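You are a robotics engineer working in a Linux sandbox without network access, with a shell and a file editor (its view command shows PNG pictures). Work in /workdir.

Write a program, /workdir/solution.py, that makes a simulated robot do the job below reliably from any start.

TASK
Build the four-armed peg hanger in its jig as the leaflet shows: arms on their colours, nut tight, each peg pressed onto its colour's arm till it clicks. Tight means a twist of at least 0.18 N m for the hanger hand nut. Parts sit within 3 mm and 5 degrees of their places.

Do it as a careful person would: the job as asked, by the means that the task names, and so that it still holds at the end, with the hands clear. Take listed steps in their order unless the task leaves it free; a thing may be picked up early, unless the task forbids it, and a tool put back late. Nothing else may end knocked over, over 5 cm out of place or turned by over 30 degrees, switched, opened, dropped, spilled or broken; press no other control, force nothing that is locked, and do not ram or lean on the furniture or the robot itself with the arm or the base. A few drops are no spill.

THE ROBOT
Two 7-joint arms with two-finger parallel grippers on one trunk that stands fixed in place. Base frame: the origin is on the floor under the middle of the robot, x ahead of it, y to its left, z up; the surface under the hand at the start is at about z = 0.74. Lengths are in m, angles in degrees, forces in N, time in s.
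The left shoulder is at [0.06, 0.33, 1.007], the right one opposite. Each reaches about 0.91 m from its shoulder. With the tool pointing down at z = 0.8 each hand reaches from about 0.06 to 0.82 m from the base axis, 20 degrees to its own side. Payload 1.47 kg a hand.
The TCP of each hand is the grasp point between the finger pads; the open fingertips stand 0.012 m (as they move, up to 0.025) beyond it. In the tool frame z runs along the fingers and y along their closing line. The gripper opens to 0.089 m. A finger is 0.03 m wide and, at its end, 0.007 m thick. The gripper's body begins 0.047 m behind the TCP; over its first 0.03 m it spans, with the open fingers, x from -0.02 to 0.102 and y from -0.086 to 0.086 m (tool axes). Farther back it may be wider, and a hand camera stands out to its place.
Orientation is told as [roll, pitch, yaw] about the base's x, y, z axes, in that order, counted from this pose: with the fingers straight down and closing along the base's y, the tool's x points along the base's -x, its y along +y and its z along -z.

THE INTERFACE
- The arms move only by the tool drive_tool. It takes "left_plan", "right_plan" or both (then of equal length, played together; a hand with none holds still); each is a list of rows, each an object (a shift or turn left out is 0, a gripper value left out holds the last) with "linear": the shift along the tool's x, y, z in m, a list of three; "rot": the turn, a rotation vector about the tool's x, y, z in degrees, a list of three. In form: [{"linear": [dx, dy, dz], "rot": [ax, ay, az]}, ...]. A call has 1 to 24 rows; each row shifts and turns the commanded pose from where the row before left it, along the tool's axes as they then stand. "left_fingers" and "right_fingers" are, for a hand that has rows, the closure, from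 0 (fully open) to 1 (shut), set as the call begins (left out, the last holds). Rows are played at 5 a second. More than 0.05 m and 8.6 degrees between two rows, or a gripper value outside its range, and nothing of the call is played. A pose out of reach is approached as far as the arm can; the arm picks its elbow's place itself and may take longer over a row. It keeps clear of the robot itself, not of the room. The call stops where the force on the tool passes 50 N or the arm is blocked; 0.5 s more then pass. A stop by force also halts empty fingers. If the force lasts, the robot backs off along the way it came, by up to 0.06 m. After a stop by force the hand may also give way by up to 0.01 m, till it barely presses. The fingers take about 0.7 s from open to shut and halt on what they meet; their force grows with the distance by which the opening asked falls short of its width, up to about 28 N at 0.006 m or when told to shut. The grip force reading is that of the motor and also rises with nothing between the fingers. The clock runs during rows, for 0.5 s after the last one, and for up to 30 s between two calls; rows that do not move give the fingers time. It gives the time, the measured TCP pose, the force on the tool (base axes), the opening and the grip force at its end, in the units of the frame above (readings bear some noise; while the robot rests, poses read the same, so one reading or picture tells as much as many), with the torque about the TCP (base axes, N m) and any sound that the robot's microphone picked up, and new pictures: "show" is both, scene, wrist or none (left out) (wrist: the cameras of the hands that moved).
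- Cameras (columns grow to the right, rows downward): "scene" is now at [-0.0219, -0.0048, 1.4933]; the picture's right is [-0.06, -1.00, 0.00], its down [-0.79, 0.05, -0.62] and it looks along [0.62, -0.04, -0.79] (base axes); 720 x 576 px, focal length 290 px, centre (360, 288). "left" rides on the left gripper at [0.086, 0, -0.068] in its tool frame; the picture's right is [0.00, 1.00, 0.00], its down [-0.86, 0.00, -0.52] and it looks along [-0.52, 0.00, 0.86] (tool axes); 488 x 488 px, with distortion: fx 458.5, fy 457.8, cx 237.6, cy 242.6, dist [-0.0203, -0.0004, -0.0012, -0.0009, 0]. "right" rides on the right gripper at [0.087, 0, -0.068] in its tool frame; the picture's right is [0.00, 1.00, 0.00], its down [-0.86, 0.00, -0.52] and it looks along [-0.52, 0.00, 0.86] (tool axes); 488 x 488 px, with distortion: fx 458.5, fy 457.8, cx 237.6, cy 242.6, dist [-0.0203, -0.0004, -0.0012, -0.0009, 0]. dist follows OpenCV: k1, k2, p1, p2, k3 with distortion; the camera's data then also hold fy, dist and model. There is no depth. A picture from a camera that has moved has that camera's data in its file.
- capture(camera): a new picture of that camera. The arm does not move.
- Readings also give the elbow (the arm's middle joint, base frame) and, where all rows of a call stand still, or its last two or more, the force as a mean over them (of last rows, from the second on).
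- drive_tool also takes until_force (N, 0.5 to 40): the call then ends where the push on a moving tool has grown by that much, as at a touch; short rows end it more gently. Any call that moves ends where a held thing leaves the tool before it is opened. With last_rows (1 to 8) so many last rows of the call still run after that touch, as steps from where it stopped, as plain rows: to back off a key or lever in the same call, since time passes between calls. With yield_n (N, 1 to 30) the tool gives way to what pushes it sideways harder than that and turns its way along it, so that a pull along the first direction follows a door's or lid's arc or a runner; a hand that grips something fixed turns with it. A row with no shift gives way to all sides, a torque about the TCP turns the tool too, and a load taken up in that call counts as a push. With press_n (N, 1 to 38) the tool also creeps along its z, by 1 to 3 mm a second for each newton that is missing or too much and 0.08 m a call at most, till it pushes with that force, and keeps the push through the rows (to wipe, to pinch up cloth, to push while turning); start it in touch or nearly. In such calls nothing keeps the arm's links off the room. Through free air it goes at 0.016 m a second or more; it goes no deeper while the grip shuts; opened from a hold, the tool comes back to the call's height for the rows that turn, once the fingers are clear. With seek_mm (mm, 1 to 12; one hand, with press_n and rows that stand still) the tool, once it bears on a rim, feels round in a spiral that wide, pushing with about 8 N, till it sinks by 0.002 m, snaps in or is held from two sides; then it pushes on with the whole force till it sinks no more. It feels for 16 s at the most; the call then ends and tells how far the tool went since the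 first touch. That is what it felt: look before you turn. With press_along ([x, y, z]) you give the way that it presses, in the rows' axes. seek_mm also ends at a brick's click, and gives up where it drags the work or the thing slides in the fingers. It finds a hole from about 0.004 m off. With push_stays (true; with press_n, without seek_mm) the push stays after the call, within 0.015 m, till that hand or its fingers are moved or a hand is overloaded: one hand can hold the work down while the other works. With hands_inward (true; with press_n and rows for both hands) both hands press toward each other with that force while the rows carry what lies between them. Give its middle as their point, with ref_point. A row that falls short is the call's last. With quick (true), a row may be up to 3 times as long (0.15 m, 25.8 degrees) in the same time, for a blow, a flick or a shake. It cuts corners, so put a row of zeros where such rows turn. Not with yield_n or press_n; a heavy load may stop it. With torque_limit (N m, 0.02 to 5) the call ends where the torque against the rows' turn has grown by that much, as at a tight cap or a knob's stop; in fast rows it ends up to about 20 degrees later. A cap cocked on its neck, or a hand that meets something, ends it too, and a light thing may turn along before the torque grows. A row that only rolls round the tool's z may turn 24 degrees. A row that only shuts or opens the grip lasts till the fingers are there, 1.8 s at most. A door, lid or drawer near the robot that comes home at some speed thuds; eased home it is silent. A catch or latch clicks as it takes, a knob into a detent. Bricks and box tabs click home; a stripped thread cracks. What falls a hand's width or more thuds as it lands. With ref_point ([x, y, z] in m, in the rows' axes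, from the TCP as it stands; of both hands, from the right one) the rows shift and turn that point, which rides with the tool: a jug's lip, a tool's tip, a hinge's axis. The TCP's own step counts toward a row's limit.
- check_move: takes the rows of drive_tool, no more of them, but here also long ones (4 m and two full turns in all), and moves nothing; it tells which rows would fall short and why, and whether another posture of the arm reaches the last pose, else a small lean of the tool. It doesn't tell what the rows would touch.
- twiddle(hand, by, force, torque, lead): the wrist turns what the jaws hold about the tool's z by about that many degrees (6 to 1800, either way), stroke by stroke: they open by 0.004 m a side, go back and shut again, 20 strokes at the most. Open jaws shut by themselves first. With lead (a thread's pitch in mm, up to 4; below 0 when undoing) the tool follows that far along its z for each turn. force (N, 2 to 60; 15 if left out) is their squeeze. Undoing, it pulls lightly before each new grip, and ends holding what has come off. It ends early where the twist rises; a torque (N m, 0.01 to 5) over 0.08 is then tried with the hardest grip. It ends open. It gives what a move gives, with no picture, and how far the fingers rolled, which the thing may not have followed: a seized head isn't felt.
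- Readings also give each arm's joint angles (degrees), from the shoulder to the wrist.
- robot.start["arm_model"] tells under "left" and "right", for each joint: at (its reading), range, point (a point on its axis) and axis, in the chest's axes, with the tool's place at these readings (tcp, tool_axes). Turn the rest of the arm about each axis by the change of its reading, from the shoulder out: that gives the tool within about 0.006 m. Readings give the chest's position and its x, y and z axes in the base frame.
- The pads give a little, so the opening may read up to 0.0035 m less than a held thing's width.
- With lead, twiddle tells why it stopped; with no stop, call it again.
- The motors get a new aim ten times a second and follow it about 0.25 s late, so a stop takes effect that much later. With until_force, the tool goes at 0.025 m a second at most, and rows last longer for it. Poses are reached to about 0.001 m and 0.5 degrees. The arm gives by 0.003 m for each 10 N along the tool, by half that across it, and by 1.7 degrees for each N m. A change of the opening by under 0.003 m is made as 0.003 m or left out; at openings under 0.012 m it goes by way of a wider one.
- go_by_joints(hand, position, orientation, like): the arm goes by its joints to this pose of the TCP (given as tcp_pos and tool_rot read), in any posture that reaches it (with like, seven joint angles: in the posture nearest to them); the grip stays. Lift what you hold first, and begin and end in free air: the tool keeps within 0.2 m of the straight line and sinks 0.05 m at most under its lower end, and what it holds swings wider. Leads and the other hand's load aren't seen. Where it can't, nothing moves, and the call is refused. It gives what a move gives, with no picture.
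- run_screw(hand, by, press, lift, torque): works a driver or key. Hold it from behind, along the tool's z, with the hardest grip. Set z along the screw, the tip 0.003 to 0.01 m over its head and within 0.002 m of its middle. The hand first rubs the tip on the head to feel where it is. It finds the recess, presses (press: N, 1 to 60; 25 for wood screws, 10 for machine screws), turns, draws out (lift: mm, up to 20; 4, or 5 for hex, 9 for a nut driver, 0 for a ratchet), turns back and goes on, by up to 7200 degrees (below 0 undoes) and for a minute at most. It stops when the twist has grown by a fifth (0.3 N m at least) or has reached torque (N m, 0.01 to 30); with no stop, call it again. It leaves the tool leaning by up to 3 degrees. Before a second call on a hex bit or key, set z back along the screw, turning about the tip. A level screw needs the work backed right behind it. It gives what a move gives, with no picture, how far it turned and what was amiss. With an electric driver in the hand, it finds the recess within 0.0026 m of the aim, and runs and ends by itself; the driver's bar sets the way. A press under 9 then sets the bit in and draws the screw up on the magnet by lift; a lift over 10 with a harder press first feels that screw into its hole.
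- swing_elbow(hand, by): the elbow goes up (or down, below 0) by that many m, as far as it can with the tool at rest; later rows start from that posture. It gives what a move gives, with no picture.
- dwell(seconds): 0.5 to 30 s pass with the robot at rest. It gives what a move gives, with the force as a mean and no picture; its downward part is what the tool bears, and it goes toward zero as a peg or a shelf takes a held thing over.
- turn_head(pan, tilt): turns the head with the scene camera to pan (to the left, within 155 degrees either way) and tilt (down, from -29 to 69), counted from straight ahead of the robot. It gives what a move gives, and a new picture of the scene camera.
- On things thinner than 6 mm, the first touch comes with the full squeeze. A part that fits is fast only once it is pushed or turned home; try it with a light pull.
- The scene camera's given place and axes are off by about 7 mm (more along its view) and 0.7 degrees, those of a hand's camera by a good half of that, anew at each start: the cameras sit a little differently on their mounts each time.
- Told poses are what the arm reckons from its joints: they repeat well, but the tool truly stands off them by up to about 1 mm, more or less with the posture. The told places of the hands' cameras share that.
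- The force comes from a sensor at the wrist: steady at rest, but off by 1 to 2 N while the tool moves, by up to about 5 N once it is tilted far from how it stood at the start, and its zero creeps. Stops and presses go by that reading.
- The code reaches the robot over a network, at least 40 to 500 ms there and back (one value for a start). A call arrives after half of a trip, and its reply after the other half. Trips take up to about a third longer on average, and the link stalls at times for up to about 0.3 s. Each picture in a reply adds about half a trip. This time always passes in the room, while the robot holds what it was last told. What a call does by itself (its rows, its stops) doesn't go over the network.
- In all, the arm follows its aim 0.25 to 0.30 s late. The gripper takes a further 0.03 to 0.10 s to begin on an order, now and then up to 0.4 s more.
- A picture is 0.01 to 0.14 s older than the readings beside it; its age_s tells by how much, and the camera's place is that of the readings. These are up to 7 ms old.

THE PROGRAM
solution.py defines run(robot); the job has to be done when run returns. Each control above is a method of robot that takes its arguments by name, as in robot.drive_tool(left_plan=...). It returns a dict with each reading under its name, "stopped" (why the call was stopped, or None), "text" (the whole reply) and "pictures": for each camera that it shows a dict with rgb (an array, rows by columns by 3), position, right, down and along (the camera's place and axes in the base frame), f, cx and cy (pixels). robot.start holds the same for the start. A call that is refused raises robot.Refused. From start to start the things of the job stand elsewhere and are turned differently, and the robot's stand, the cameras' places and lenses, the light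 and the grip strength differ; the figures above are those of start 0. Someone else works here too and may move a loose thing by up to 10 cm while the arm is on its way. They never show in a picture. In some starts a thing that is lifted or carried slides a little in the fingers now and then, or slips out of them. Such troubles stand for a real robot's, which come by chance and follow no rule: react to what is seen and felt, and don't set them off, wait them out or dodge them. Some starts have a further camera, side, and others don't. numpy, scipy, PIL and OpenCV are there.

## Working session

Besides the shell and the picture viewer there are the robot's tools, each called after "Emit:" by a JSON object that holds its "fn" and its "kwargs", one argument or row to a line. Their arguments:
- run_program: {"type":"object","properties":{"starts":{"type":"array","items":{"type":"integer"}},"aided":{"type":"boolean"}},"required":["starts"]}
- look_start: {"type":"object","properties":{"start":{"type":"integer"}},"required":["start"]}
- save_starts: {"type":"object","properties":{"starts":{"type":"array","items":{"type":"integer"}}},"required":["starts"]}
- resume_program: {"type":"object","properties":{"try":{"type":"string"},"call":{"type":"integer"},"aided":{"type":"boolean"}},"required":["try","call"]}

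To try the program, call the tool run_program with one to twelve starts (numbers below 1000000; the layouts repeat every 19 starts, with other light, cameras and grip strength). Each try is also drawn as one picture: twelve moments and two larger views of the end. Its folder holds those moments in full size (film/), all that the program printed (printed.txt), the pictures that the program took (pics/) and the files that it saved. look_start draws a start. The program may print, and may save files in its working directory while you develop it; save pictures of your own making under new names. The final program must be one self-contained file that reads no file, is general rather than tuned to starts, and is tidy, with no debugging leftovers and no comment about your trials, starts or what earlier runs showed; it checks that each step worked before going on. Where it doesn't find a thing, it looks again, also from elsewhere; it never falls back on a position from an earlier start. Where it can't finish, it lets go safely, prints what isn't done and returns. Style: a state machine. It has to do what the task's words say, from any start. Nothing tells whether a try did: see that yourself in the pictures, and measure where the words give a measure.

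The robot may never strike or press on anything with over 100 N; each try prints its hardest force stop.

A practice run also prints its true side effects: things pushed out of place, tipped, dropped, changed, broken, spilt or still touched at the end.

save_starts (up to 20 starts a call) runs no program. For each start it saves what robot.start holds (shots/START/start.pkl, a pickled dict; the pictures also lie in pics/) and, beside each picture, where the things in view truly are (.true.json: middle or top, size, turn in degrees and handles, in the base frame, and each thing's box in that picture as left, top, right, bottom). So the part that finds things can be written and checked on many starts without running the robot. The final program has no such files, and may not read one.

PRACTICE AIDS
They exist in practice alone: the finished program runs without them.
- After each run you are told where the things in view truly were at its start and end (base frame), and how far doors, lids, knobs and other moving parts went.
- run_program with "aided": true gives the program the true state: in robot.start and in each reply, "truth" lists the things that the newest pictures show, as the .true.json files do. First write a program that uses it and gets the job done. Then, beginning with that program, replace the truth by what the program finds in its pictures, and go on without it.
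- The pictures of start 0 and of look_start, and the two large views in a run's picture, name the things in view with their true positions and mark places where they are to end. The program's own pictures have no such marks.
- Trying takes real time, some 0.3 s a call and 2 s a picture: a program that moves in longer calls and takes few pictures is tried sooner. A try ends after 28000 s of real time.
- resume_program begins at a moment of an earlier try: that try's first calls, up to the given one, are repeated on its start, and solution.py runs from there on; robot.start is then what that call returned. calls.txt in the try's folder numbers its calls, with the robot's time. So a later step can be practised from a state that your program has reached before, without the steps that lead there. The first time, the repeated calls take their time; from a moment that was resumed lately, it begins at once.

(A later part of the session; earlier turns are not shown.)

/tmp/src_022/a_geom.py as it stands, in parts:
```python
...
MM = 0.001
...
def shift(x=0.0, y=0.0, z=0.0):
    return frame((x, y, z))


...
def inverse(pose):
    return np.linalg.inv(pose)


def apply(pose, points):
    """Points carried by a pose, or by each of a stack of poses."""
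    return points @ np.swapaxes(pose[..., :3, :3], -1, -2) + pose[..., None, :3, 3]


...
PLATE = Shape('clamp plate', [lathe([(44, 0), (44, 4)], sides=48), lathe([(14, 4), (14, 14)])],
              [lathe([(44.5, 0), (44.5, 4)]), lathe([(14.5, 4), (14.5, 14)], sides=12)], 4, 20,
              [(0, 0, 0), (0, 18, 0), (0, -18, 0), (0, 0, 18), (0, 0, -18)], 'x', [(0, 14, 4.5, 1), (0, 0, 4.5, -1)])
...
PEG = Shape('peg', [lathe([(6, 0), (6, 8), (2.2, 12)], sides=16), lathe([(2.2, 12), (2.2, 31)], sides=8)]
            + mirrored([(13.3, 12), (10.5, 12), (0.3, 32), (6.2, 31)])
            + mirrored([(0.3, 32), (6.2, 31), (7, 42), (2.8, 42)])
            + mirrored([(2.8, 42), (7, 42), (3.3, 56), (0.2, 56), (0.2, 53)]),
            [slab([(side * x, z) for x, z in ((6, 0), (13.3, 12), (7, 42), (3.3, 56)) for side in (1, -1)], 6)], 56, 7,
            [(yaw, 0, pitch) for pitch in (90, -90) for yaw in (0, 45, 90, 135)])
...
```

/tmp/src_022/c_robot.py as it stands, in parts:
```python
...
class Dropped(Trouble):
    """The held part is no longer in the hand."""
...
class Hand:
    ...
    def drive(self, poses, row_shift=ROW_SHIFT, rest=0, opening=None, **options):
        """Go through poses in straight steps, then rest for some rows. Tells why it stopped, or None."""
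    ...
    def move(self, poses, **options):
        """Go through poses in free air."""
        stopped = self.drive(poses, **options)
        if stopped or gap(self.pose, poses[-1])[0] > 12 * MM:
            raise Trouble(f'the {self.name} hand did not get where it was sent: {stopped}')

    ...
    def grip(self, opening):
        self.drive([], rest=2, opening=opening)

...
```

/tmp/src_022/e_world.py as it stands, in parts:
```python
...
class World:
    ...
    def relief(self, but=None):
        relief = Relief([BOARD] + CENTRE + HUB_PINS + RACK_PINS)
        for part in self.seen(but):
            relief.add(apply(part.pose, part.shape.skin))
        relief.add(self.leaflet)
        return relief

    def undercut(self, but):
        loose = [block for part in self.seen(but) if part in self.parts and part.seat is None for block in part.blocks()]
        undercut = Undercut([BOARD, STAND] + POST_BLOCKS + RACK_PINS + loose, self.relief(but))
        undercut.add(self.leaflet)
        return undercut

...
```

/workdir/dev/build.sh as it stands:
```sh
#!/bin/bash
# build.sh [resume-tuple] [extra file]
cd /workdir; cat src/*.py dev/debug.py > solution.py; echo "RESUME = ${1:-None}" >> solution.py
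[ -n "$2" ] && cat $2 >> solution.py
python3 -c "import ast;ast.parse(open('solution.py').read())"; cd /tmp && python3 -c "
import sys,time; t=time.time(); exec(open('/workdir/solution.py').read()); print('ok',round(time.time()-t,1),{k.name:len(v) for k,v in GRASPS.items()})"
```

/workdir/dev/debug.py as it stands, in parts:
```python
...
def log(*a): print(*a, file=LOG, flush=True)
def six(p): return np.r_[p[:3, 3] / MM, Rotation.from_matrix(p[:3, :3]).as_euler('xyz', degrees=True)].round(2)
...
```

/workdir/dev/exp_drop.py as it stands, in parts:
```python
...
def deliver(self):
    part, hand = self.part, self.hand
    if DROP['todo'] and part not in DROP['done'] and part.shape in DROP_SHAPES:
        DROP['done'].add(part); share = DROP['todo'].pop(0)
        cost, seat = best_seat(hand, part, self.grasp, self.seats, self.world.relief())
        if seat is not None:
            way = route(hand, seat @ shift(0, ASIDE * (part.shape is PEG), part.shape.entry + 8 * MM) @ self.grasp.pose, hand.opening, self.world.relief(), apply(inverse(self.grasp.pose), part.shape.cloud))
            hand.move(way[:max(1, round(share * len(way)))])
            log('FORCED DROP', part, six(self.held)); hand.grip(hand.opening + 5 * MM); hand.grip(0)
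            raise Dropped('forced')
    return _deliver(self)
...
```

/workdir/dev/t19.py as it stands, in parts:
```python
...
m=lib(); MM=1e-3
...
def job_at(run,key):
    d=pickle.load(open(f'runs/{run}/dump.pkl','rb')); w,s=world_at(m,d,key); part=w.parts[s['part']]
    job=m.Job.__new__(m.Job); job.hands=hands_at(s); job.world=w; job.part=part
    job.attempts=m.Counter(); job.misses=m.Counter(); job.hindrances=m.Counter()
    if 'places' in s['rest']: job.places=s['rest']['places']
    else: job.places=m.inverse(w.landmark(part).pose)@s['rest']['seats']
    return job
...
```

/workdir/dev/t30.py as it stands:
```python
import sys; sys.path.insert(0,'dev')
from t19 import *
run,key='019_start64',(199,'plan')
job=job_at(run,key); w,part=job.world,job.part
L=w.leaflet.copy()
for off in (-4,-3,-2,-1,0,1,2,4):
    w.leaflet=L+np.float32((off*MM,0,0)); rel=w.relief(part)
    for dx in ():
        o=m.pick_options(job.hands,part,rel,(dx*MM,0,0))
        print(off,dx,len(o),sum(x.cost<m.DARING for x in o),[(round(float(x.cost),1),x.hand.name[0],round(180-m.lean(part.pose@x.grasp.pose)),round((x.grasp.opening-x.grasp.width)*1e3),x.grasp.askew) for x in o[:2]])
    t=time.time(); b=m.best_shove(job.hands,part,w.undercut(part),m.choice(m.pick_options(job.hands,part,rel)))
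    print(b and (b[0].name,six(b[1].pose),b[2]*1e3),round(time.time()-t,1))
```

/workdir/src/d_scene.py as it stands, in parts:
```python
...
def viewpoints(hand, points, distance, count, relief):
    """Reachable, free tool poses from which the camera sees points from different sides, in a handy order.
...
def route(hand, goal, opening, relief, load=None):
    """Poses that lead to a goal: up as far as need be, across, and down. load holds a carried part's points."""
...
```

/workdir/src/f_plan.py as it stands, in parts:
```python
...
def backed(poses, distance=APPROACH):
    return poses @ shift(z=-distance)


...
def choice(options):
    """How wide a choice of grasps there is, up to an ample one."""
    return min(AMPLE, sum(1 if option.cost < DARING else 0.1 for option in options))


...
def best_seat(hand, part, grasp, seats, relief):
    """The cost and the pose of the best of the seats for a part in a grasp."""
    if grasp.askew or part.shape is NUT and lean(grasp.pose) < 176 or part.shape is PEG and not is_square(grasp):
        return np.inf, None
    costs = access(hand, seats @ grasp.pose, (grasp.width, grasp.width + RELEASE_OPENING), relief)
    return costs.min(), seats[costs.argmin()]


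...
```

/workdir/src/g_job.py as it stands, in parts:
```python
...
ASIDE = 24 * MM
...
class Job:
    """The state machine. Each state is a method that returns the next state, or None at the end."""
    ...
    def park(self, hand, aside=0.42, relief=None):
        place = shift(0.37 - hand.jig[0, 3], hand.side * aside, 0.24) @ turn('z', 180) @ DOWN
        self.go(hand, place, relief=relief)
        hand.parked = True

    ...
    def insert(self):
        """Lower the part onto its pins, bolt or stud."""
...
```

```bash
cd /workdir && cat > dev/t44.py <<'E'
import sys; sys.path.insert(0,'dev')
from t34 import *
job=job_at('022_start75',(761,'plan')); w,part=job.world,job.part
pts=m.apply(part.pose,m.PEG.cloud); mid=pts.mean(0); some=pts[np.linspace(0,len(pts)-1,12).astype(int)]
for h in job.hands:
    t=time.time(); v=m.viewpoints(h,some,m.NEAR,3,w.undercut(part)); print(h.name,round(time.time()-t,2))
    for p in v: print('  ',six(p),np.linalg.norm((p@h.camera)[:3,3]-mid).round(3))
job=job_at('019_start50',(218,'plan')); w,part=job.world,job.part
pts=m.apply(part.pose,m.PLATE.cloud); mid=pts.mean(0); some=pts[np.linspace(0,len(pts)-1,12).astype(int)]
for h in job.hands:
  for tgt,dist,n in ((some,m.NEAR,3),(np.zeros((1,3)),m.NEAR,4),(np.array([[.08,.27*h.side,m.BOARD_Z]]),m.FAR,2)):
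    t=time.time(); v=m.viewpoints(h,tgt,dist,n,w.undercut(part)); print(h.name,round(time.time()-t,2),[np.linalg.norm((p@h.camera)[:3,3]-tgt.mean(0)).round(3).item() for p in v])
E
python3 dev/t44.py; python3 dev/t30.py 2>&1 | tail -12
```

```text
right 0.1
   [ -8.52  73.99  97.78 168.     0.   120.  ] 0.29
   [ 59.87  48.74  63.85 180.   -12.    15.  ] 0.242
   [  58.2   -24.21   99.62 -168.      0.    -60.  ] 0.295
left 0.09
   [   7.94   59.     65.84 -168.      0.   -165.  ] 0.242
   [ 37.83  45.93  73.64 180.   -24.    -0.  ] 0.243
   [ 18.65 105.08  56.31 180.    12.   120.  ] 0.239
right 0.09 []
right 0.07 [0.19, 0.19, 0.19, 0.19]
right 0.07 [0.44, 0.44]
left 0.09 [0.19, 0.19, 0.19]
left 0.07 [0.19, 0.19, 0.19, 0.19]
left 0.07 [0.44, 0.44]
('right', array([ -5.89,  -6.88, -27.72,  36.94, -11.31, 171.6 ]), array([ 3.  , -0.01,  0.  ])) 4.0
('right', array([ -5.89,  -6.88, -27.72,  36.94, -11.31, 171.6 ]), array([ 3.  , -0.01,  0.  ])) 3.8
('right', array([ -5.89,  -6.88, -27.72,  36.94, -11.31, 171.6 ]), array([ 3.  , -0.01,  0.  ])) 4.2
('right', array([ -5.9 , -10.41, -26.03,  44.97, -10.04, 170.12]), array([ 3.  , -0.01,  0.  ])) 4.7
('right', array([ -5.9 , -10.41, -26.03,  44.97, -10.04, 170.12]), array([ 3.  , -0.01,  0.  ])) 4.6
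('right', array([ -5.9 , -10.41, -26.03,  44.97, -10.04, 170.12]), array([ 3.  , -0.01,  0.  ])) 4.3
('right', array([ -5.9 , -10.41, -26.03,  44.97, -10.04, 170.12]), array([ 3.  , -0.01,  0.  ])) 4.5
('right', array([ -5.9 , -10.41, -26.03,  44.97, -10.04, 170.12]), array([ 3.  , -0.01,  0.  ])) 4.9
```

```bash
cd /workdir && cat > dev/exp_drop2.py <<'E'

DROP = dict(todo=None)
_deliver = Job.deliver
def deliver(self):
    part, hand = self.part, self.hand
    if DROP['todo'] is None:
        rng = np.random.default_rng(int(abs(self.hands[0].jig[0, 3]) * 1e7))
        picks = [int(rng.choice([0, 1, 2, 3, 4, 4, 4, 5, 5, 5]))] + [int(i) for i in rng.choice(np.arange(6, 18), 2, replace=False)]
        DROP['todo'] = {i: rng.uniform(0.4, 1.05) for i in picks}; log('DROPS', DROP['todo'])
    index = self.world.parts.index(part)
    if index in DROP['todo']:
        cost, seat = best_seat(hand, part, self.grasp, self.seats, self.world.relief())
        if seat is not None:
            share = DROP['todo'].pop(index)
            for other in self.hands:
                if other is not hand and not other.parked: self.park(other)
            way = route(hand, seat @ shift(0, ASIDE * (part.shape is PEG), part.shape.entry + 8 * MM) @ self.grasp.pose, hand.opening, self.world.relief(), apply(inverse(self.grasp.pose), part.shape.cloud))
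            hand.move(way[:max(1, round(share * len(way)))])
            log('FORCED DROP', part, six(self.held)); print('forced drop', part); hand.grip(hand.opening + 6 * MM); hand.drive([backed(hand.aimed, 30 * MM)], rest=1); hand.grip(0)
            raise Dropped('forced')
    return _deliver(self)
deliver.__name__ = 'deliver'; Job.deliver = deliver
E
dev/build.sh "" dev/exp_drop2.py; cat dev/st.sh dev/pg.sh
```

```text
ok 1.7 {'arm': 6060, 'clamp plate': 72, 'nut': 816, 'peg': 166}
#!/bin/bash
# st.sh run [max lines]
grep "STATE \(shove\|set_down\|insert\|search\|take_stock\|give_up\|withdraw\|realign\|review\)\|TROUBLE\|recognise\|Error\|line " /workdir/runs/$1/log.txt | sed -e 's/  */ /g' -e 's/pics \[[^]]*\] clump [0-9]* \[[^]]*\]//' | cut -c1-130 | head -${2:-50}
#!/bin/bash
# one line per peg attempt
python3 - "$@" <<'PY'
import sys,re
for run in sys.argv[1:]:
    L=open(f'/workdir/runs/{run}/log.txt').read().split('\n'); state=''; out=''; print(run)
    def nums(s): return [float(x) for x in re.findall(r'-?\d+\.?\d*',s)]
    for l in L:
        if l.startswith('STATE'):
            state=l.split()[1]; peg=l.endswith('peg')
            if state in('deliver','realign','review','next_step','recover','withdraw') and out: print(out); out=''
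            if peg and state in('deliver','realign','review'): out=f'{state[:3]} {l.split()[2]} {l.split()[3][:2]}'; held=0; F=[]
            if peg and state=='straighten': out+=' STRAIGHTEN'
            continue
        if not out: continue
        if 'measure' in l:
            m=re.search(r'measure (.*?) pics .*sup (\S+) n (\d+) pose (\[.*?\]) step (\[.*?\])',l); st=nums(m[5])
            if m[1].endswith('peg'):
                held+=1
                if held%2==0: out+=f' hold {m[2]}/{m[3]} ({st[0]:.1f},{st[1]:.1f},{st[2]:.1f})'
            else: p=nums(m[4]); out+=f' {m[1][:2]}.{m[1].split()[-1]} {m[2]}/{m[3]} ({st[0]:.1f},{st[1]:.1f},{st[5]:.1f}) h{p[5]:.1f}'
        if l.startswith('  grasp') and state=='deliver': g=nums(l[l.index('['):]); out+=f' {l.split()[1][0]} p{g[4]:.0f}'
        if l.startswith('  short'): s=nums(l); out+=f' | touch ({s[0]:.1f},{s[1]:.1f},{s[2]:.1f})'
        if state in('press_home','straighten') and ' F [' in l:
            f=nums(l[l.index(' F ['):])[:3]; F.append(f)
        if 'let go' in l or 'TROUBLE' in l:
            if F: out+=f' n{len(F)} Fz{max(f[2] for f in F):.0f} side{max((f[0]**2+f[1]**2)**.5 for f in F):.1f}'
            if 'let go' in l: s=nums(l[l.index('['):]); out+=f' end ({s[0]:.1f},{s[1]:.1f},{s[2]:.1f}) {l.split()[-1]}'
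            else: out+=' '+l[8:50]
PY
```

Emit:
{"fn": "run_program", "kwargs": {
  "starts": [76,80,81,82,83,84,86,87,88,89,90,93]
}}

```text
start 76: the program ran to its end; ended at 685 s after 392 calls; force stops 0; side effects: none; picture: runs/023_start76/film.png
truly, at the start (base frame, m): pink hanger arm middle [0.621, -0.315, 0.762], turned 0.0 degrees; yellow hanger arm middle [0.621, 0.1, 0.762], turned 0.0 degrees; blue hanger arm middle [0.621, 0.155, 0.762], turned 0.0 degrees; green hanger arm middle [0.621, -0.26, 0.762], turned 0.0 degrees; hanger clamp plate middle [0.692, 0.255, 0.761], turned -116.0 degrees; hanger hand nut middle [0.521, -0.452, 0.762], turned 7.0 degrees; pink hanger peg middle [0.499, -0.323, 0.782], turned 0.0 degrees; pink hanger peg middle [0.499, 0.105, 0.782], turned 0.0 degrees; pink hanger peg middle [0.441, -0.381, 0.782], turned 0.0 degrees; yellow hanger peg middle [0.441, 0.163, 0.782], turned 0.0 degrees; yellow hanger peg middle [0.441, -0.265, 0.782], turned 0.0 degrees; yellow hanger peg middle [0.499, 0.221, 0.782], turned 0.0 degrees; blue hanger peg middle [0.499, 0.163, 0.782], turned 0.0 degrees; blue hanger peg middle [0.441, 0.221, 0.782], turned 0.0 degrees; blue hanger peg middle [0.499, -0.265, 0.782], turned 0.0 degrees; green hanger peg middle [0.441, -0.323, 0.782], turned 0.0 degrees
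truly, at the end (base frame, m): pink hanger arm middle [0.625, -0.141, 0.847], turned -44.0 degrees; yellow hanger arm middle [0.623, -0.017, 0.847], turned 45.0 degrees; blue hanger arm middle [0.498, -0.018, 0.847], turned 136.0 degrees; green hanger arm middle [0.5, -0.144, 0.847], turned -133.0 degrees; hanger clamp plate middle [0.561, -0.08, 0.856], turned -91.0 degrees; hanger hand nut middle [0.561, -0.08, 0.871], turned -73.0 degrees; pink hanger peg middle [0.615, -0.131, 0.877], turned -44.0 degrees; pink hanger peg middle [0.499, 0.105, 0.782], turned 0.0 degrees; pink hanger peg middle [0.644, -0.159, 0.877], turned -44.0 degrees; yellow hanger peg middle [0.441, 0.163, 0.782], turned 0.0 degrees; yellow hanger peg middle [0.441, -0.265, 0.782], turned 0.0 degrees; yellow hanger peg middle [0.499, 0.221, 0.782], turned 0.0 degrees; blue hanger peg middle [0.499, 0.163, 0.782], turned 0.0 degrees; blue hanger peg middle [0.441, 0.221, 0.782], turned 0.0 degrees; blue hanger peg middle [0.499, -0.265, 0.782], turned 0.0 degrees; green hanger peg middle [0.441, -0.323, 0.782], turned 0.0 degrees
forced drop yellow arm
yellow arm: forced
pink peg: the right hand did not get where it was sent: None
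pink peg: the right hand did not get where it was sent: None
pink peg: the right hand did not get where it was sent: None
pink peg: the right hand did not get where it was sent: None
pink peg: the right hand did not get where it was sent: None
pink peg: the right hand did not get where it was sent: None
pink peg: the right hand did not get where it was sent: None
pink peg: the right hand did not get where it was sent: None
pink peg: the right hand did not get where it was sent: None
pink peg: the right hand did not get where it was sent: None
pink peg: the right hand did not get where it was sent: None
pink peg: the right hand did not get where it was sent: None
pink peg: the right hand did not get where it was sent: None
pink peg: the right hand did not get where it was sent: None
pink peg: the right hand did not get where it was sent: None
pink peg: the right hand did not get where it was sent: None
Not fitted: pink peg, yellow peg, yellow peg, yellow peg, blue peg, blue peg, blue peg, green peg, green peg, green peg

start 80: the program ran to its end; ended at 1530 s after 668 calls; force stops 0; side effects: none; picture: runs/023_start80/film.png
truly, at the start (base frame, m): pink hanger arm middle [0.671, -0.215, 0.762], turned 0.0 degrees; yellow hanger arm middle [0.671, 0.2, 0.762], turned 0.0 degrees; blue hanger arm middle [0.731, 0.299, 0.762], turned -127.0 degrees; green hanger arm middle [0.636, -0.07, 0.762], turned -170.0 degrees; hanger clamp plate middle [0.511, 0.405, 0.76], turned 171.0 degrees; hanger hand nut middle [0.63, -0.325, 0.762], turned 146.0 degrees; pink hanger peg middle [0.549, -0.223, 0.782], turned 0.0 degrees; pink hanger peg middle [0.549, 0.205, 0.782], turned 0.0 degrees; pink hanger peg middle [0.491, -0.281, 0.782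], turned 0.0 degrees; yellow hanger peg middle [0.491, 0.263, 0.782], turned 0.0 degrees; yellow hanger peg middle [0.491, -0.165, 0.782], turned 0.0 degrees; yellow hanger peg middle [0.549, 0.321, 0.782], turned 0.0 degrees; blue hanger peg middle [0.549, 0.263, 0.782], turned 0.0 degrees; blue hanger peg middle [0.491, 0.321, 0.782], turned 0.0 degrees; blue hanger peg middle [0.549, -0.165, 0.782], turned 0.0 degrees; green hanger peg middle [0.491, -0.223, 0.782], turned 0.0 degrees
truly, at the end (base frame, m): pink hanger arm middle [0.674, -0.042, 0.847], turned -44.0 degrees; yellow hanger arm middle [0.673, 0.085, 0.847], turned 47.0 degrees; blue hanger arm middle [0.55, 0.085, 0.847], turned 133.0 degrees; green hanger arm middle [0.548, -0.04, 0.847], turned -136.0 degrees; hanger clamp plate middle [0.611, 0.022, 0.856], turned 29.0 degrees; hanger hand nut middle [0.611, 0.021, 0.871], turned 167.0 degrees; pink hanger peg middle [0.664, -0.031, 0.877], turned 136.0 degrees; pink hanger peg middle [0.692, -0.06, 0.877], turned -45.0 degrees; pink hanger peg middle [0.697, -0.05, 0.76], turned 141.0 degrees; yellow hanger peg middle [0.491, 0.263, 0.782], turned 0.0 degrees; yellow hanger peg middle [0.491, -0.165, 0.782], turned 0.0 degrees; yellow hanger peg middle [0.549, 0.321, 0.782], turned 0.0 degrees; blue hanger peg middle [0.549, 0.263, 0.782], turned 0.0 degrees; blue hanger peg middle [0.491, 0.321, 0.782], turned 0.0 degrees; blue hanger peg middle [0.549, -0.165, 0.782], turned 0.0 degrees; green hanger peg middle [0.491, -0.223, 0.782], turned 0.0 degrees
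forced drop orange nut
orange nut: forced
forced drop pink peg
pink peg: forced
pink peg: the fingers did not close on it
pink peg: it is not where it was
pink peg: no grasp reaches it
pink peg: no grasp reaches it
pink peg: no grasp reaches it
pink peg: no grasp reaches it
pink peg: no grasp reaches it
pink peg: no grasp reaches it
pink peg: no grasp reaches it
pink peg: no grasp reaches it
pink peg: no grasp reaches it
pink peg: no grasp reaches it
pink peg: no grasp reaches it
pink peg: no grasp reaches it
pink peg: no grasp reaches it
Not fitted: pink peg, yellow peg, yellow peg, yellow peg, blue peg, blue peg, blue peg, green peg, green peg, green peg

start 81: the program ran to its end; ended at 1725 s after 937 calls; force stops 2, the hardest at 50 N; side effects: none; picture: runs/023_start81/film.png
truly, at the start (base frame, m): pink hanger arm middle [0.571, -0.265, 0.762], turned 0.0 degrees; yellow hanger arm middle [0.571, 0.15, 0.762], turned 0.0 degrees; blue hanger arm middle [0.6, 0.208, 0.762], turned 2.0 degrees; green hanger arm middle [0.607, -0.169, 0.762], turned -23.0 degrees; hanger clamp plate middle [0.607, 0.33, 0.761], turned 0.0 degrees; hanger hand nut middle [0.478, -0.4, 0.762], turned 132.0 degrees; pink hanger peg middle [0.449, -0.273, 0.782], turned 0.0 degrees; pink hanger peg middle [0.449, 0.155, 0.782], turned 0.0 degrees; pink hanger peg middle [0.391, -0.331, 0.782], turned 0.0 degrees; yellow hanger peg middle [0.391, 0.213, 0.782], turned 0.0 degrees; yellow hanger peg middle [0.391, -0.215, 0.782], turned 0.0 degrees; yellow hanger peg middle [0.449, 0.271, 0.782], turned 0.0 degrees; blue hanger peg middle [0.449, 0.213, 0.782], turned 0.0 degrees; blue hanger peg middle [0.391, 0.271, 0.782], turned 0.0 degrees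; blue hanger peg middle [0.449, -0.215, 0.782], turned 0.0 degrees; green hanger peg middle [0.391, -0.273, 0.782], turned 0.0 degrees
truly, at the end (base frame, m): pink hanger arm middle [0.574, -0.094, 0.847], turned -45.0 degrees; yellow hanger arm middle [0.576, 0.031, 0.847], turned 44.0 degrees; blue hanger arm middle [0.451, 0.034, 0.847], turned 132.0 degrees; green hanger arm middle [0.447, -0.091, 0.847], turned -138.0 degrees; hanger clamp plate middle [0.511, -0.031, 0.856], turned 110.0 degrees; hanger hand nut middle [0.511, -0.031, 0.871], turned -108.0 degrees; pink hanger peg middle [0.592, -0.112, 0.877], turned -45.0 degrees; pink hanger peg middle [0.563, -0.084, 0.877], turned -45.0 degrees; pink hanger peg middle [0.62, -0.14, 0.877], turned -45.0 degrees; yellow hanger peg middle [0.565, 0.021, 0.877], turned 44.0 degrees; yellow hanger peg middle [0.484, -0.132, 0.76], turned 155.0 degrees; yellow hanger peg middle [0.585, -0.201, 0.76], turned 36.0 degrees; blue hanger peg middle [0.449, 0.213, 0.782], turned 1.0 degrees; blue hanger peg middle [0.391, 0.271, 0.782], turned 0.0 degrees; blue hanger peg middle [0.449, -0.215, 0.782], turned 0.0 degrees; green hanger peg middle [0.391, -0.273, 0.782], turned 0.0 degrees
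forced drop blue arm
blue arm: forced
forced drop yellow peg
yellow peg: forced
forced drop yellow peg
yellow peg: forced
yellow peg: it left the fingers
yellow peg: it is not where it was
yellow peg: the fingers did not close on it
yellow peg: the fingers did not close on it
yellow peg: the fingers did not close on it
yellow peg: the fingers did not close on it
yellow peg: the fingers did not close on it
yellow peg: the fingers did not close on it
yellow peg: the fingers did not close on it
yellow peg: the fingers did not close on it
yellow peg: the fingers did not close on it
yellow peg: the fingers did not close on it
yellow peg: the fingers did not close on it
yellow peg: the fingers did not close on it
yellow peg: the fingers did not close on it
yellow peg: the fingers did not close on it
yellow peg: the fingers did not close on it
Not fitted: yellow peg, yellow peg, blue peg, blue peg, blue peg, green peg, green peg, green peg

start 82: the program ran to its end; ended at 1801 s after 1080 calls; force stops 1, the hardest at 50 N; side effects: none; picture: runs/023_start82/film.png
truly, at the start (base frame, m): pink hanger arm middle [0.571, -0.315, 0.762], turned 0.0 degrees; yellow hanger arm middle [0.571, 0.1, 0.762], turned 0.0 degrees; blue hanger arm middle [0.571, 0.155, 0.762], turned 0.0 degrees; green hanger arm middle [0.571, -0.26, 0.762], turned 0.0 degrees; hanger clamp plate middle [0.651, 0.286, 0.761], turned -21.0 degrees; hanger hand nut middle [0.608, -0.432, 0.762], turned 10.0 degrees; pink hanger peg middle [0.449, -0.323, 0.782], turned 0.0 degrees; pink hanger peg middle [0.449, 0.105, 0.782], turned 0.0 degrees; pink hanger peg middle [0.391, -0.381, 0.782], turned 0.0 degrees; yellow hanger peg middle [0.391, 0.163, 0.782],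 turned 0.0 degrees; yellow hanger peg middle [0.391, -0.265, 0.782], turned 0.0 degrees; yellow hanger peg middle [0.449, 0.221, 0.782], turned 0.0 degrees; blue hanger peg middle [0.449, 0.163, 0.782], turned 0.0 degrees; blue hanger peg middle [0.391, 0.221, 0.782], turned 0.0 degrees; blue hanger peg middle [0.449, -0.265, 0.782], turned 0.0 degrees; green hanger peg middle [0.391, -0.323, 0.782], turned 0.0 degrees
truly, at the end (base frame, m): pink hanger arm middle [0.573, -0.143, 0.847], turned -45.0 degrees; yellow hanger arm middle [0.575, -0.018, 0.847], turned 44.0 degrees; blue hanger arm middle [0.45, -0.016, 0.847], turned 134.0 degrees; green hanger arm middle [0.448, -0.142, 0.847], turned -135.0 degrees; hanger clamp plate middle [0.511, -0.08, 0.856], turned 58.0 degrees; hanger hand nut middle [0.511, -0.08, 0.871], turned 142.0 degrees; pink hanger peg middle [0.563, -0.133, 0.877], turned -46.0 degrees; pink hanger peg middle [0.591, -0.161, 0.877], turned -45.0 degrees; pink hanger peg middle [0.619, -0.19, 0.877], turned 135.0 degrees; yellow hanger peg middle [0.593, 0.0, 0.877], turned 45.0 degrees; yellow hanger peg middle [0.621, 0.028, 0.877], turned 45.0 degrees; yellow hanger peg middle [0.564, -0.028, 0.877], turned 45.0 degrees; blue hanger peg middle [0.433, 0.002, 0.877], turned -47.0 degrees; blue hanger peg middle [0.602, 0.13, 0.76], turned 0.0 degrees; blue hanger peg middle [0.46, -0.027, 0.877], turned -46.0 degrees; green hanger peg middle [0.391, -0.323, 0.782], turned 0.0 degrees
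forced drop orange nut
orange nut: forced
forced drop pink peg
pink peg: forced
blue peg: it is not where it was
blue peg: it does not click
forced drop blue peg
blue peg: forced
blue peg: it is not where it was
blue peg: it is not where it was
blue peg: it is not where it was
blue peg: the fingers did not close on it
blue peg: the fingers did not close on it
blue peg: the fingers did not close on it
blue peg: the fingers did not close on it
blue peg: the fingers did not close on it
blue peg: the fingers did not close on it
blue peg: the fingers did not close on it
blue peg: the fingers did not close on it
blue peg: the fingers did not close on it
Not fitted: blue peg, green peg, green peg, green peg

start 83: the program ran to its end; ended at 488 s after 298 calls; force stops 0; side effects: none; picture: runs/023_start83/film.png
truly, at the start (base frame, m): pink hanger arm middle [0.485, -0.304, 0.762], turned 65.0 degrees; yellow hanger arm middle [0.471, 0.15, 0.762], turned 0.0 degrees; blue hanger arm middle [0.555, 0.22, 0.762], turned -5.0 degrees; green hanger arm middle [0.591, -0.084, 0.747], turned -90.0 degrees; hanger clamp plate middle [0.446, 0.311, 0.761], turned 149.0 degrees; hanger hand nut middle [0.382, -0.403, 0.762], turned 97.0 degrees; pink hanger peg middle [0.349, -0.273, 0.782], turned 0.0 degrees; pink hanger peg middle [0.349, 0.155, 0.782], turned 0.0 degrees; pink hanger peg middle [0.291, -0.331, 0.782], turned 0.0 degrees; yellow hanger peg middle [0.291, 0.213, 0.782], turned 0.0 degrees; yellow hanger peg middle [0.291, -0.215, 0.782], turned 0.0 degrees; yellow hanger peg middle [0.349, 0.271, 0.782], turned 0.0 degrees; blue hanger peg middle [0.349, 0.213, 0.782], turned 0.0 degrees; blue hanger peg middle [0.291, 0.271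, 0.782], turned 0.0 degrees; blue hanger peg middle [0.349, -0.215, 0.782], turned 0.0 degrees; green hanger peg middle [0.291, -0.273, 0.782], turned 0.0 degrees
truly, at the end (base frame, m): pink hanger arm middle [0.474, -0.093, 0.847], turned -45.0 degrees; yellow hanger arm middle [0.474, 0.032, 0.847], turned 45.0 degrees; blue hanger arm middle [0.349, 0.032, 0.847], turned 135.0 degrees; green hanger arm middle [0.505, -0.236, 0.763], turned -58.0 degrees; hanger clamp plate middle [0.446, 0.311, 0.761], turned 149.0 degrees; hanger hand nut middle [0.382, -0.403, 0.762], turned 97.0 degrees; pink hanger peg middle [0.349, -0.273, 0.782], turned 0.0 degrees; pink hanger peg middle [0.349, 0.155, 0.782], turned 0.0 degrees; pink hanger peg middle [0.291, -0.331, 0.782], turned 0.0 degrees; yellow hanger peg middle [0.291, 0.213, 0.782], turned 0.0 degrees; yellow hanger peg middle [0.291, -0.215, 0.782], turned 0.0 degrees; yellow hanger peg middle [0.349, 0.271, 0.782], turned 0.0 degrees; blue hanger peg middle [0.349, 0.213, 0.782], turned 0.0 degrees; blue hanger peg middle [0.291, 0.271, 0.782], turned 0.0 degrees; blue hanger peg middle [0.349, -0.215, 0.782], turned 0.0 degrees; green hanger peg middle [0.291, -0.273, 0.782], turned 0.0 degrees
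green arm: the right hand did not get where it was sent: None
green arm: the right hand did not get where it was sent: None
green arm: the right hand did not get where it was sent: None
green arm: the right hand did not get where it was sent: None
green arm: the right hand did not get where it was sent: None
green arm: the right hand did not get where it was sent: None
green arm: the right hand did not get where it was sent: None
green arm: the right hand did not get where it was sent: None
green arm: the right hand did not get where it was sent: None
green arm: the right hand did not get where it was sent: None
green arm: the right hand did not get where it was sent: None
green arm: the right hand did not get where it was sent: None
green arm: the right hand did not get where it was sent: None
the right hand did not get where it was sent: None
Not fitted: green arm, white clamp plate, orange nut, pink peg, pink peg, pink peg, yellow peg, yellow peg, yellow peg, blue peg, blue peg, blue peg, green peg, green peg, green peg

start 84: the program ran to its end; ended at 1035 s after 473 calls; force stops 0; side effects: none; picture: runs/023_start84/film.png
truly, at the start (base frame, m): pink hanger arm middle [0.717, -0.306, 0.762], turned 168.0 degrees; yellow hanger arm middle [0.671, 0.1, 0.762], turned 0.0 degrees; blue hanger arm middle [0.671, 0.155, 0.762], turned 0.0 degrees; green hanger arm middle [0.748, -0.162, 0.762], turned 84.0 degrees; hanger clamp plate middle [0.606, 0.308, 0.759], turned 84.0 degrees; hanger hand nut middle [0.598, -0.382, 0.762], turned -32.0 degrees; pink hanger peg middle [0.549, -0.323, 0.782], turned 0.0 degrees; pink hanger peg middle [0.549, 0.105, 0.782], turned 0.0 degrees; pink hanger peg middle [0.491, -0.381, 0.782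], turned 0.0 degrees; yellow hanger peg middle [0.491, 0.163, 0.782], turned 0.0 degrees; yellow hanger peg middle [0.491, -0.265, 0.782], turned 0.0 degrees; yellow hanger peg middle [0.549, 0.221, 0.782], turned 0.0 degrees; blue hanger peg middle [0.549, 0.163, 0.782], turned 0.0 degrees; blue hanger peg middle [0.491, 0.221, 0.782], turned 0.0 degrees; blue hanger peg middle [0.549, -0.265, 0.782], turned 0.0 degrees; green hanger peg middle [0.491, -0.323, 0.782], turned 0.0 degrees
truly, at the end (base frame, m): pink hanger arm middle [0.675, -0.143, 0.847], turned -45.0 degrees; yellow hanger arm middle [0.674, -0.019, 0.847], turned 45.0 degrees; blue hanger arm middle [0.549, -0.017, 0.847], turned 135.0 degrees; green hanger arm middle [0.609, -0.148, 0.763], turned 176.0 degrees; hanger clamp plate middle [0.606, 0.308, 0.759], turned 84.0 degrees; hanger hand nut middle [0.598, -0.382, 0.762], turned -32.0 degrees; pink hanger peg middle [0.549, -0.323, 0.782], turned 0.0 degrees; pink hanger peg middle [0.549, 0.105, 0.782], turned 0.0 degrees; pink hanger peg middle [0.491, -0.381, 0.782], turned 0.0 degrees; yellow hanger peg middle [0.491, 0.163, 0.782], turned 0.0 degrees; yellow hanger peg middle [0.491, -0.265, 0.782], turned 0.0 degrees; yellow hanger peg middle [0.549, 0.221, 0.782], turned 0.0 degrees; blue hanger peg middle [0.549, 0.163, 0.782], turned 0.0 degrees; blue hanger peg middle [0.491, 0.221, 0.782], turned 0.0 degrees; blue hanger peg middle [0.549, -0.265, 0.782], turned 0.0 degrees; green hanger peg middle [0.491, -0.323, 0.782], turned 0.0 degrees
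forced drop green arm
green arm: forced
Not fitted: green arm, white clamp plate, orange nut, pink peg, pink peg, pink peg, yellow peg, yellow peg, yellow peg, blue peg, blue peg, blue peg, green peg, green peg, green peg

start 86: the program ran to its end; ended at 1123 s after 636 calls; force stops 0; side effects: none; picture: runs/023_start86/film.png
truly, at the start (base frame, m): pink hanger arm middle [0.671, -0.265, 0.762], turned 0.0 degrees; yellow hanger arm middle [0.793, 0.006, 0.747], turned 93.0 degrees; blue hanger arm middle [0.671, 0.205, 0.762], turned 0.0 degrees; green hanger arm middle [0.625, -0.163, 0.762], turned 57.0 degrees; hanger clamp plate middle [0.745, 0.299, 0.761], turned -62.0 degrees; hanger hand nut middle [0.737, -0.37, 0.762], turned 82.0 degrees; pink hanger peg middle [0.549, -0.273, 0.782], turned 0.0 degrees; pink hanger peg middle [0.549, 0.155, 0.782], turned 0.0 degrees; pink hanger peg middle [0.491, -0.331, 0.782], turned 0.0 degrees; yellow hanger peg middle [0.491, 0.213, 0.782], turned 0.0 degrees; yellow hanger peg middle [0.491, -0.215, 0.782], turned 0.0 degrees; yellow hanger peg middle [0.549, 0.271, 0.782], turned 0.0 degrees; blue hanger peg middle [0.549, 0.213, 0.782], turned 0.0 degrees; blue hanger peg middle [0.491, 0.271, 0.782], turned 0.0 degrees; blue hanger peg middle [0.549, -0.215, 0.782], turned 0.0 degrees; green hanger peg middle [0.491, -0.273, 0.782], turned 0.0 degrees
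truly, at the end (base frame, m): yellow hanger arm middle [0.672, 0.034, 0.847], turned 47.0 degrees; blue hanger arm middle [0.549, 0.032, 0.847], turned 135.0 degrees; yellow hanger peg middle [0.491, 0.213, 0.782], turned 0.0 degrees; yellow hanger peg middle [0.549, 0.271, 0.782], turned 0.0 degrees; blue hanger peg middle [0.549, 0.213, 0.782], turned 0.0 degrees; blue hanger peg middle [0.491, 0.271, 0.782], turned 0.0 degrees; green hanger peg middle [0.491, 0.155, 0.782], turned 0.0 degrees
forced drop white clamp plate
white clamp plate: forced
forced drop pink peg
pink peg: forced
pink peg: no grasp reaches it
pink peg: no grasp reaches it
pink peg: no grasp reaches it
pink peg: no grasp reaches it
pink peg: no grasp reaches it
pink peg: no grasp reaches it
pink peg: no grasp reaches it
pink peg: no grasp reaches it
pink peg: no grasp reaches it
pink peg: no grasp reaches it
pink peg: no grasp reaches it
pink peg: no grasp reaches it
pink peg: no grasp reaches it
pink peg: no grasp reaches it
pink peg: no grasp reaches it
Not fitted: pink peg, yellow peg, yellow peg, yellow peg, blue peg, blue peg, blue peg, green peg, green peg, green peg

start 87: the program ran to its end; ended at 944 s after 444 calls; force stops 0; side effects: none; picture: runs/023_start87/film.png
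truly, at the start (base frame, m): pink hanger arm middle [0.621, -0.215, 0.762], turned 0.0 degrees; yellow hanger arm middle [0.621, 0.2, 0.762], turned 0.0 degrees; blue hanger arm middle [0.621, 0.255, 0.762], turned 0.0 degrees; green hanger arm middle [0.621, -0.16, 0.762], turned 0.0 degrees; hanger clamp plate middle [0.688, 0.397, 0.761], turned 94.0 degrees; hanger hand nut middle [0.61, -0.332, 0.762], turned 135.0 degrees; pink hanger peg middle [0.499, -0.223, 0.782], turned 0.0 degrees; pink hanger peg middle [0.499, 0.205, 0.782], turned 0.0 degrees; pink hanger peg middle [0.441, -0.281, 0.782], turned 0.0 degrees; yellow hanger peg middle [0.441, 0.263, 0.782], turned 0.0 degrees; yellow hanger peg middle [0.441, -0.165, 0.782], turned 0.0 degrees; yellow hanger peg middle [0.499, 0.321, 0.782], turned 0.0 degrees; blue hanger peg middle [0.499, 0.263, 0.782], turned 0.0 degrees; blue hanger peg middle [0.441, 0.321, 0.782], turned 0.0 degrees; blue hanger peg middle [0.499, -0.165, 0.782], turned 0.0 degrees; green hanger peg middle [0.441, -0.223, 0.782], turned 0.0 degrees
truly, at the end (base frame, m): pink hanger arm middle [0.623, -0.043, 0.847], turned -45.0 degrees; yellow hanger arm middle [0.625, 0.083, 0.847], turned 45.0 degrees; blue hanger arm middle [0.498, 0.083, 0.847], turned 135.0 degrees; green hanger arm middle [0.499, -0.042, 0.847], turned -135.0 degrees; hanger clamp plate middle [0.542, 0.151, 0.761], turned 79.0 degrees; hanger hand nut middle [0.61, -0.332, 0.762], turned 135.0 degrees; pink hanger peg middle [0.499, -0.223, 0.782], turned 0.0 degrees; pink hanger peg middle [0.499, 0.205, 0.782], turned 0.0 degrees; pink hanger peg middle [0.441, -0.281, 0.782], turned 0.0 degrees; yellow hanger peg middle [0.441, 0.263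, 0.782], turned 0.0 degrees; yellow hanger peg middle [0.441, -0.165, 0.782], turned 0.0 degrees; yellow hanger peg middle [0.499, 0.321, 0.782], turned 0.0 degrees; blue hanger peg middle [0.499, 0.263, 0.782], turned 0.0 degrees; blue hanger peg middle [0.441, 0.321, 0.782], turned 0.0 degrees; blue hanger peg middle [0.499, -0.165, 0.782], turned 0.0 degrees; green hanger peg middle [0.441, -0.223, 0.782], turned 0.0 degrees
forced drop white clamp plate
white clamp plate: forced
white clamp plate: no grasp reaches it
white clamp plate: no grasp reaches it
white clamp plate: no grasp reaches it
white clamp plate: no grasp reaches it
white clamp plate: no grasp reaches it
white clamp plate: no grasp reaches it
white clamp plate: no grasp reaches it
white clamp plate: no grasp reaches it
white clamp plate: no grasp reaches it
white clamp plate: no grasp reaches it
white clamp plate: no grasp reaches it
white clamp plate: no grasp reaches it
white clamp plate: no grasp reaches it
white clamp plate: no grasp reaches it
white clamp plate: no grasp reaches it
Not fitted: white clamp plate, orange nut, pink peg, pink peg, pink peg, yellow peg, yellow peg, yellow peg, blue peg, blue peg, blue peg, green peg, green peg, green peg

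start 88: the program ran to its end; ended at 1155 s after 662 calls; force stops 0; side effects: none; picture: runs/023_start88/film.png
truly, at the start (base frame, m): pink hanger arm middle [0.548, -0.281, 0.762], turned 177.0 degrees; yellow hanger arm middle [0.586, 0.155, 0.747], turned 95.0 degrees; blue hanger arm middle [0.493, 0.154, 0.762], turned -122.0 degrees; green hanger arm middle [0.281, 0.008, 0.762], turned -147.0 degrees; hanger clamp plate middle [0.515, 0.352, 0.761], turned 103.0 degrees; hanger hand nut middle [0.438, -0.385, 0.762], turned -101.0 degrees; pink hanger peg middle [0.349, -0.273, 0.782], turned 0.0 degrees; pink hanger peg middle [0.349, 0.155, 0.782], turned 0.0 degrees; pink hanger peg middle [0.291, -0.331, 0.782], turned 0.0 degrees; yellow hanger peg middle [0.291, 0.213, 0.782], turned 0.0 degrees; yellow hanger peg middle [0.291, -0.215, 0.782], turned 0.0 degrees; yellow hanger peg middle [0.349, 0.271, 0.782], turned 0.0 degrees; blue hanger peg middle [0.349, 0.213, 0.782], turned 0.0 degrees; blue hanger peg middle [0.291, 0.271, 0.782], turned 0.0 degrees; blue hanger peg middle [0.349, -0.215, 0.782], turned 0.0 degrees; green hanger peg middle [0.291, -0.273, 0.782], turned 0.0 degrees
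truly, at the end (base frame, m): pink hanger arm middle [0.475, -0.091, 0.847], turned -44.0 degrees; yellow hanger arm middle [0.472, 0.035, 0.847], turned 47.0 degrees; blue hanger arm middle [0.347, 0.033, 0.847], turned 136.0 degrees; green hanger arm middle [0.349, -0.093, 0.847], turned -134.0 degrees; hanger clamp plate middle [0.411, -0.029, 0.856], turned -135.0 degrees; hanger hand nut middle [0.411, -0.029, 0.871], turned 43.0 degrees; pink hanger peg middle [0.465, -0.081, 0.877], turned -44.0 degrees; pink hanger peg middle [0.368, 0.04, 0.76], turned -133.0 degrees; pink hanger peg middle [0.494, -0.109, 0.877], turned -44.0 degrees; yellow hanger peg middle [0.291, 0.213, 0.782], turned 0.0 degrees; yellow hanger peg middle [0.291, -0.215, 0.782], turned 0.0 degrees; yellow hanger peg middle [0.349, 0.271, 0.782], turned 0.0 degrees; blue hanger peg middle [0.349, 0.213, 0.782], turned 0.0 degrees; blue hanger peg middle [0.291, 0.271, 0.782], turned 0.0 degrees; blue hanger peg middle [0.349, -0.215, 0.782], turned 0.0 degrees; green hanger peg middle [0.291, -0.273, 0.782], turned 0.0 degrees
forced drop pink arm
pink arm: forced
forced drop pink peg
pink peg: forced
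pink peg: it does not click
pink peg: it is not where it was
pink peg: it is not where it was
pink peg: it is not where it was
pink peg: it is not where it was
pink peg: it is not where it was
pink peg: it is not where it was
pink peg: it is not where it was
Not fitted: pink peg, yellow peg, yellow peg, yellow peg, blue peg, blue peg, blue peg, green peg, green peg, green peg

start 89: the program ran to its end; ended at 1577 s after 946 calls; force stops 0; side effects: none; picture: runs/023_start89/film.png
truly, at the start (base frame, m): pink hanger arm middle [0.571, -0.265, 0.762], turned 0.0 degrees; yellow hanger arm middle [0.571, 0.15, 0.762], turned 0.0 degrees; blue hanger arm middle [0.571, 0.205, 0.762], turned 0.0 degrees; green hanger arm middle [0.571, -0.21, 0.762], turned 0.0 degrees; hanger clamp plate middle [0.527, 0.363, 0.758], turned -9.0 degrees; hanger hand nut middle [0.473, -0.439, 0.748], turned -31.0 degrees; pink hanger peg middle [0.449, -0.273, 0.782], turned 0.0 degrees; pink hanger peg middle [0.449, 0.155, 0.782], turned 0.0 degrees; pink hanger peg middle [0.391, -0.331, 0.782], turned 0.0 degrees; yellow hanger peg middle [0.391, 0.213, 0.782], turned 0.0 degrees; yellow hanger peg middle [0.391, -0.215, 0.782], turned 0.0 degrees; yellow hanger peg middle [0.449, 0.271, 0.782], turned 0.0 degrees; blue hanger peg middle [0.449, 0.213, 0.782], turned 0.0 degrees; blue hanger peg middle [0.391, 0.271, 0.782], turned 0.0 degrees; blue hanger peg middle [0.449, -0.215, 0.782], turned 0.0 degrees; green hanger peg middle [0.391, -0.273, 0.782], turned 0.0 degrees
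truly, at the end (base frame, m): pink hanger arm middle [0.575, -0.092, 0.847], turned -45.0 degrees; yellow hanger arm middle [0.574, 0.033, 0.847], turned 45.0 degrees; blue hanger arm middle [0.45, 0.035, 0.847], turned 133.0 degrees; green hanger arm middle [0.448, -0.092, 0.847], turned -135.0 degrees; hanger clamp plate middle [0.512, -0.029, 0.856], turned -154.0 degrees; hanger hand nut middle [0.511, -0.029, 0.871], turned 163.0 degrees; pink hanger peg middle [0.593, -0.11, 0.877], turned -45.0 degrees; pink hanger peg middle [0.565, -0.082, 0.877], turned -45.0 degrees; pink hanger peg middle [0.621, -0.138, 0.877], turned -45.0 degrees; yellow hanger peg middle [0.526, 0.162, 0.76], turned -104.0 degrees; yellow hanger peg middle [0.592, 0.052, 0.877], turned 45.0 degrees; yellow hanger peg middle [0.564, 0.023, 0.877], turned 45.0 degrees; blue hanger peg middle [0.449, 0.213, 0.782], turned 0.0 degrees; blue hanger peg middle [0.391, 0.271, 0.782], turned 0.0 degrees; blue hanger peg middle [0.449, -0.215, 0.782], turned 0.0 degrees; green hanger peg middle [0.391, -0.273, 0.782], turned 0.0 degrees
forced drop white clamp plate
white clamp plate: forced
orange nut: the fingers did not close on it
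orange nut: it is not where it was
forced drop yellow peg
yellow peg: forced
forced drop yellow peg
yellow peg: forced
solution.py:1538: UserWarning: Gimbal lock detected. Setting third angle to zero since it is not possible to uniquely determine all angles.
  state = state()
yellow peg: the fingers did not close on it
yellow peg: the fingers did not close on it
yellow peg: the fingers did not close on it
yellow peg: the fingers did not close on it
yellow peg: the fingers did not close on it
yellow peg: the fingers did not close on it
yellow peg: the fingers did not close on it
yellow peg: the fingers did not close on it
yellow peg: the fingers did not close on it
yellow peg: the fingers did not close on it
yellow peg: the fingers did not close on it
yellow peg: the fingers did not close on it
yellow peg: the fingers did not close on it
yellow peg: the fingers did not close on it
yellow peg: the fingers did not close on it
Not fitted: yellow peg, blue peg, blue peg, blue peg, green peg, green peg, green peg

start 90: the program ran to its end; ended at 1554 s after 799 calls; force stops 2, the hardest at 50 N; side effects: none; picture: runs/023_start90/film.png
truly, at the start (base frame, m): pink hanger arm middle [0.692, -0.326, 0.762], turned -178.0 degrees; yellow hanger arm middle [0.621, 0.1, 0.762], turned 0.0 degrees; blue hanger arm middle [0.621, 0.155, 0.762], turned 0.0 degrees; green hanger arm middle [0.621, -0.26, 0.762], turned 0.0 degrees; hanger clamp plate middle [0.635, 0.313, 0.758], turned 168.0 degrees; hanger hand nut middle [0.521, -0.473, 0.755], turned 67.0 degrees; pink hanger peg middle [0.499, -0.323, 0.782], turned 0.0 degrees; pink hanger peg middle [0.499, 0.105, 0.782], turned 0.0 degrees; pink hanger peg middle [0.441, -0.381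, 0.782], turned 0.0 degrees; yellow hanger peg middle [0.441, 0.163, 0.782], turned 0.0 degrees; yellow hanger peg middle [0.441, -0.265, 0.782], turned 0.0 degrees; yellow hanger peg middle [0.499, 0.221, 0.782], turned 0.0 degrees; blue hanger peg middle [0.499, 0.163, 0.782], turned 0.0 degrees; blue hanger peg middle [0.441, 0.221, 0.782], turned 0.0 degrees; blue hanger peg middle [0.499, -0.265, 0.782], turned 0.0 degrees; green hanger peg middle [0.441, -0.323, 0.782], turned 0.0 degrees
truly, at the end (base frame, m): pink hanger arm middle [0.625, -0.142, 0.847], turned -44.0 degrees; yellow hanger arm middle [0.624, -0.017, 0.847], turned 46.0 degrees; blue hanger arm middle [0.502, -0.015, 0.847], turned 132.0 degrees; green hanger arm middle [0.498, -0.142, 0.847], turned -136.0 degrees; hanger clamp plate middle [0.561, -0.08, 0.856], turned 28.0 degrees; hanger hand nut middle [0.561, -0.08, 0.871], turned -80.0 degrees; pink hanger peg middle [0.615, -0.132, 0.877], turned -44.0 degrees; pink hanger peg middle [0.643, -0.16, 0.877], turned -44.0 degrees; pink hanger peg middle [0.676, -0.435, 0.76], turned 2.0 degrees; yellow hanger peg middle [0.441, 0.163, 0.782], turned 0.0 degrees; yellow hanger peg middle [0.441, -0.265, 0.782], turned 0.0 degrees; yellow hanger peg middle [0.499, 0.221, 0.782], turned 0.0 degrees; blue hanger peg middle [0.499, 0.163, 0.782], turned 0.0 degrees; blue hanger peg middle [0.441, 0.221, 0.782], turned 0.0 degrees; blue hanger peg middle [0.499, -0.265, 0.782], turned 0.0 degrees; green hanger peg middle [0.441, -0.323, 0.782], turned 0.0 degrees
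forced drop orange nut
orange nut: forced
forced drop pink peg
pink peg: forced
solution.py:1538: UserWarning: Gimbal lock detected. Setting third angle to zero since it is not possible to uniquely determine all angles.
  state = state()
pink peg: the fingers did not close on it
pink peg: the fingers did not close on it
pink peg: the fingers did not close on it
pink peg: the fingers did not close on it
pink peg: the fingers did not close on it
pink peg: the fingers did not close on it
pink peg: the fingers did not close on it
pink peg: the fingers did not close on it
pink peg: the fingers did not close on it
pink peg: the fingers did not close on it
pink peg: the fingers did not close on it
pink peg: the fingers did not close on it
pink peg: the fingers did not close on it
pink peg: the fingers did not close on it
Not fitted: pink peg, yellow peg, yellow peg, yellow peg, blue peg, blue peg, blue peg, green peg, green peg, green peg

start 93: the program ran to its end; ended at 1303 s after 760 calls; force stops 0; side effects: none; picture: runs/023_start93/film.png
truly, at the start (base frame, m): pink hanger arm middle [0.72, -0.335, 0.762], turned 161.0 degrees; yellow hanger arm middle [0.671, 0.1, 0.762], turned 0.0 degrees; blue hanger arm middle [0.718, 0.153, 0.762], turned 179.0 degrees; green hanger arm middle [0.492, -0.108, 0.762], turned 129.0 degrees; hanger clamp plate middle [0.711, 0.266, 0.761], turned -88.0 degrees; hanger hand nut middle [0.712, -0.412, 0.762], turned -59.0 degrees; pink hanger peg middle [0.549, -0.323, 0.782], turned 0.0 degrees; pink hanger peg middle [0.549, 0.105, 0.782], turned 0.0 degrees; pink hanger peg middle [0.491, -0.381, 0.782], turned 0.0 degrees; yellow hanger peg middle [0.491, 0.163, 0.782], turned 0.0 degrees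; yellow hanger peg middle [0.491, -0.265, 0.782], turned 0.0 degrees; yellow hanger peg middle [0.549, 0.221, 0.782], turned 0.0 degrees; blue hanger peg middle [0.549, 0.163, 0.782], turned 0.0 degrees; blue hanger peg middle [0.491, 0.221, 0.782], turned 0.0 degrees; blue hanger peg middle [0.549, -0.265, 0.782], turned 0.0 degrees; green hanger peg middle [0.491, -0.323, 0.782], turned 0.0 degrees
truly, at the end (base frame, m): pink hanger arm middle [0.675, -0.142, 0.847], turned -45.0 degrees; yellow hanger arm middle [0.674, -0.017, 0.847], turned 45.0 degrees; blue hanger arm middle [0.55, -0.017, 0.847], turned 134.0 degrees; green hanger arm middle [0.549, -0.142, 0.847], turned -135.0 degrees; hanger clamp plate middle [0.612, -0.079, 0.856], turned -156.0 degrees; hanger hand nut middle [0.611, -0.08, 0.871], turned 41.0 degrees; pink hanger peg middle [0.693, -0.16, 0.877], turned 135.0 degrees; pink hanger peg middle [0.721, -0.188, 0.877], turned -45.0 degrees; pink hanger peg middle [0.664, -0.132, 0.877], turned -44.0 degrees; yellow hanger peg middle [0.692, 0.001, 0.877], turned 46.0 degrees; yellow hanger peg middle [0.72, 0.03, 0.877], turned 46.0 degrees; yellow hanger peg middle [0.664, -0.027, 0.877], turned -134.0 degrees; blue hanger peg middle [0.532, 0.002, 0.877], turned -46.0 degrees; blue hanger peg middle [0.504, 0.03, 0.877], turned -45.0 degrees; blue hanger peg middle [0.56, -0.027, 0.877], turned -45.0 degrees; green hanger peg middle [0.531, -0.16, 0.877], turned 45.0 degrees
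forced drop orange nut
orange nut: forced
forced drop pink peg
pink peg: forced
forced drop yellow peg
yellow peg: forced
The hanger is built.
```

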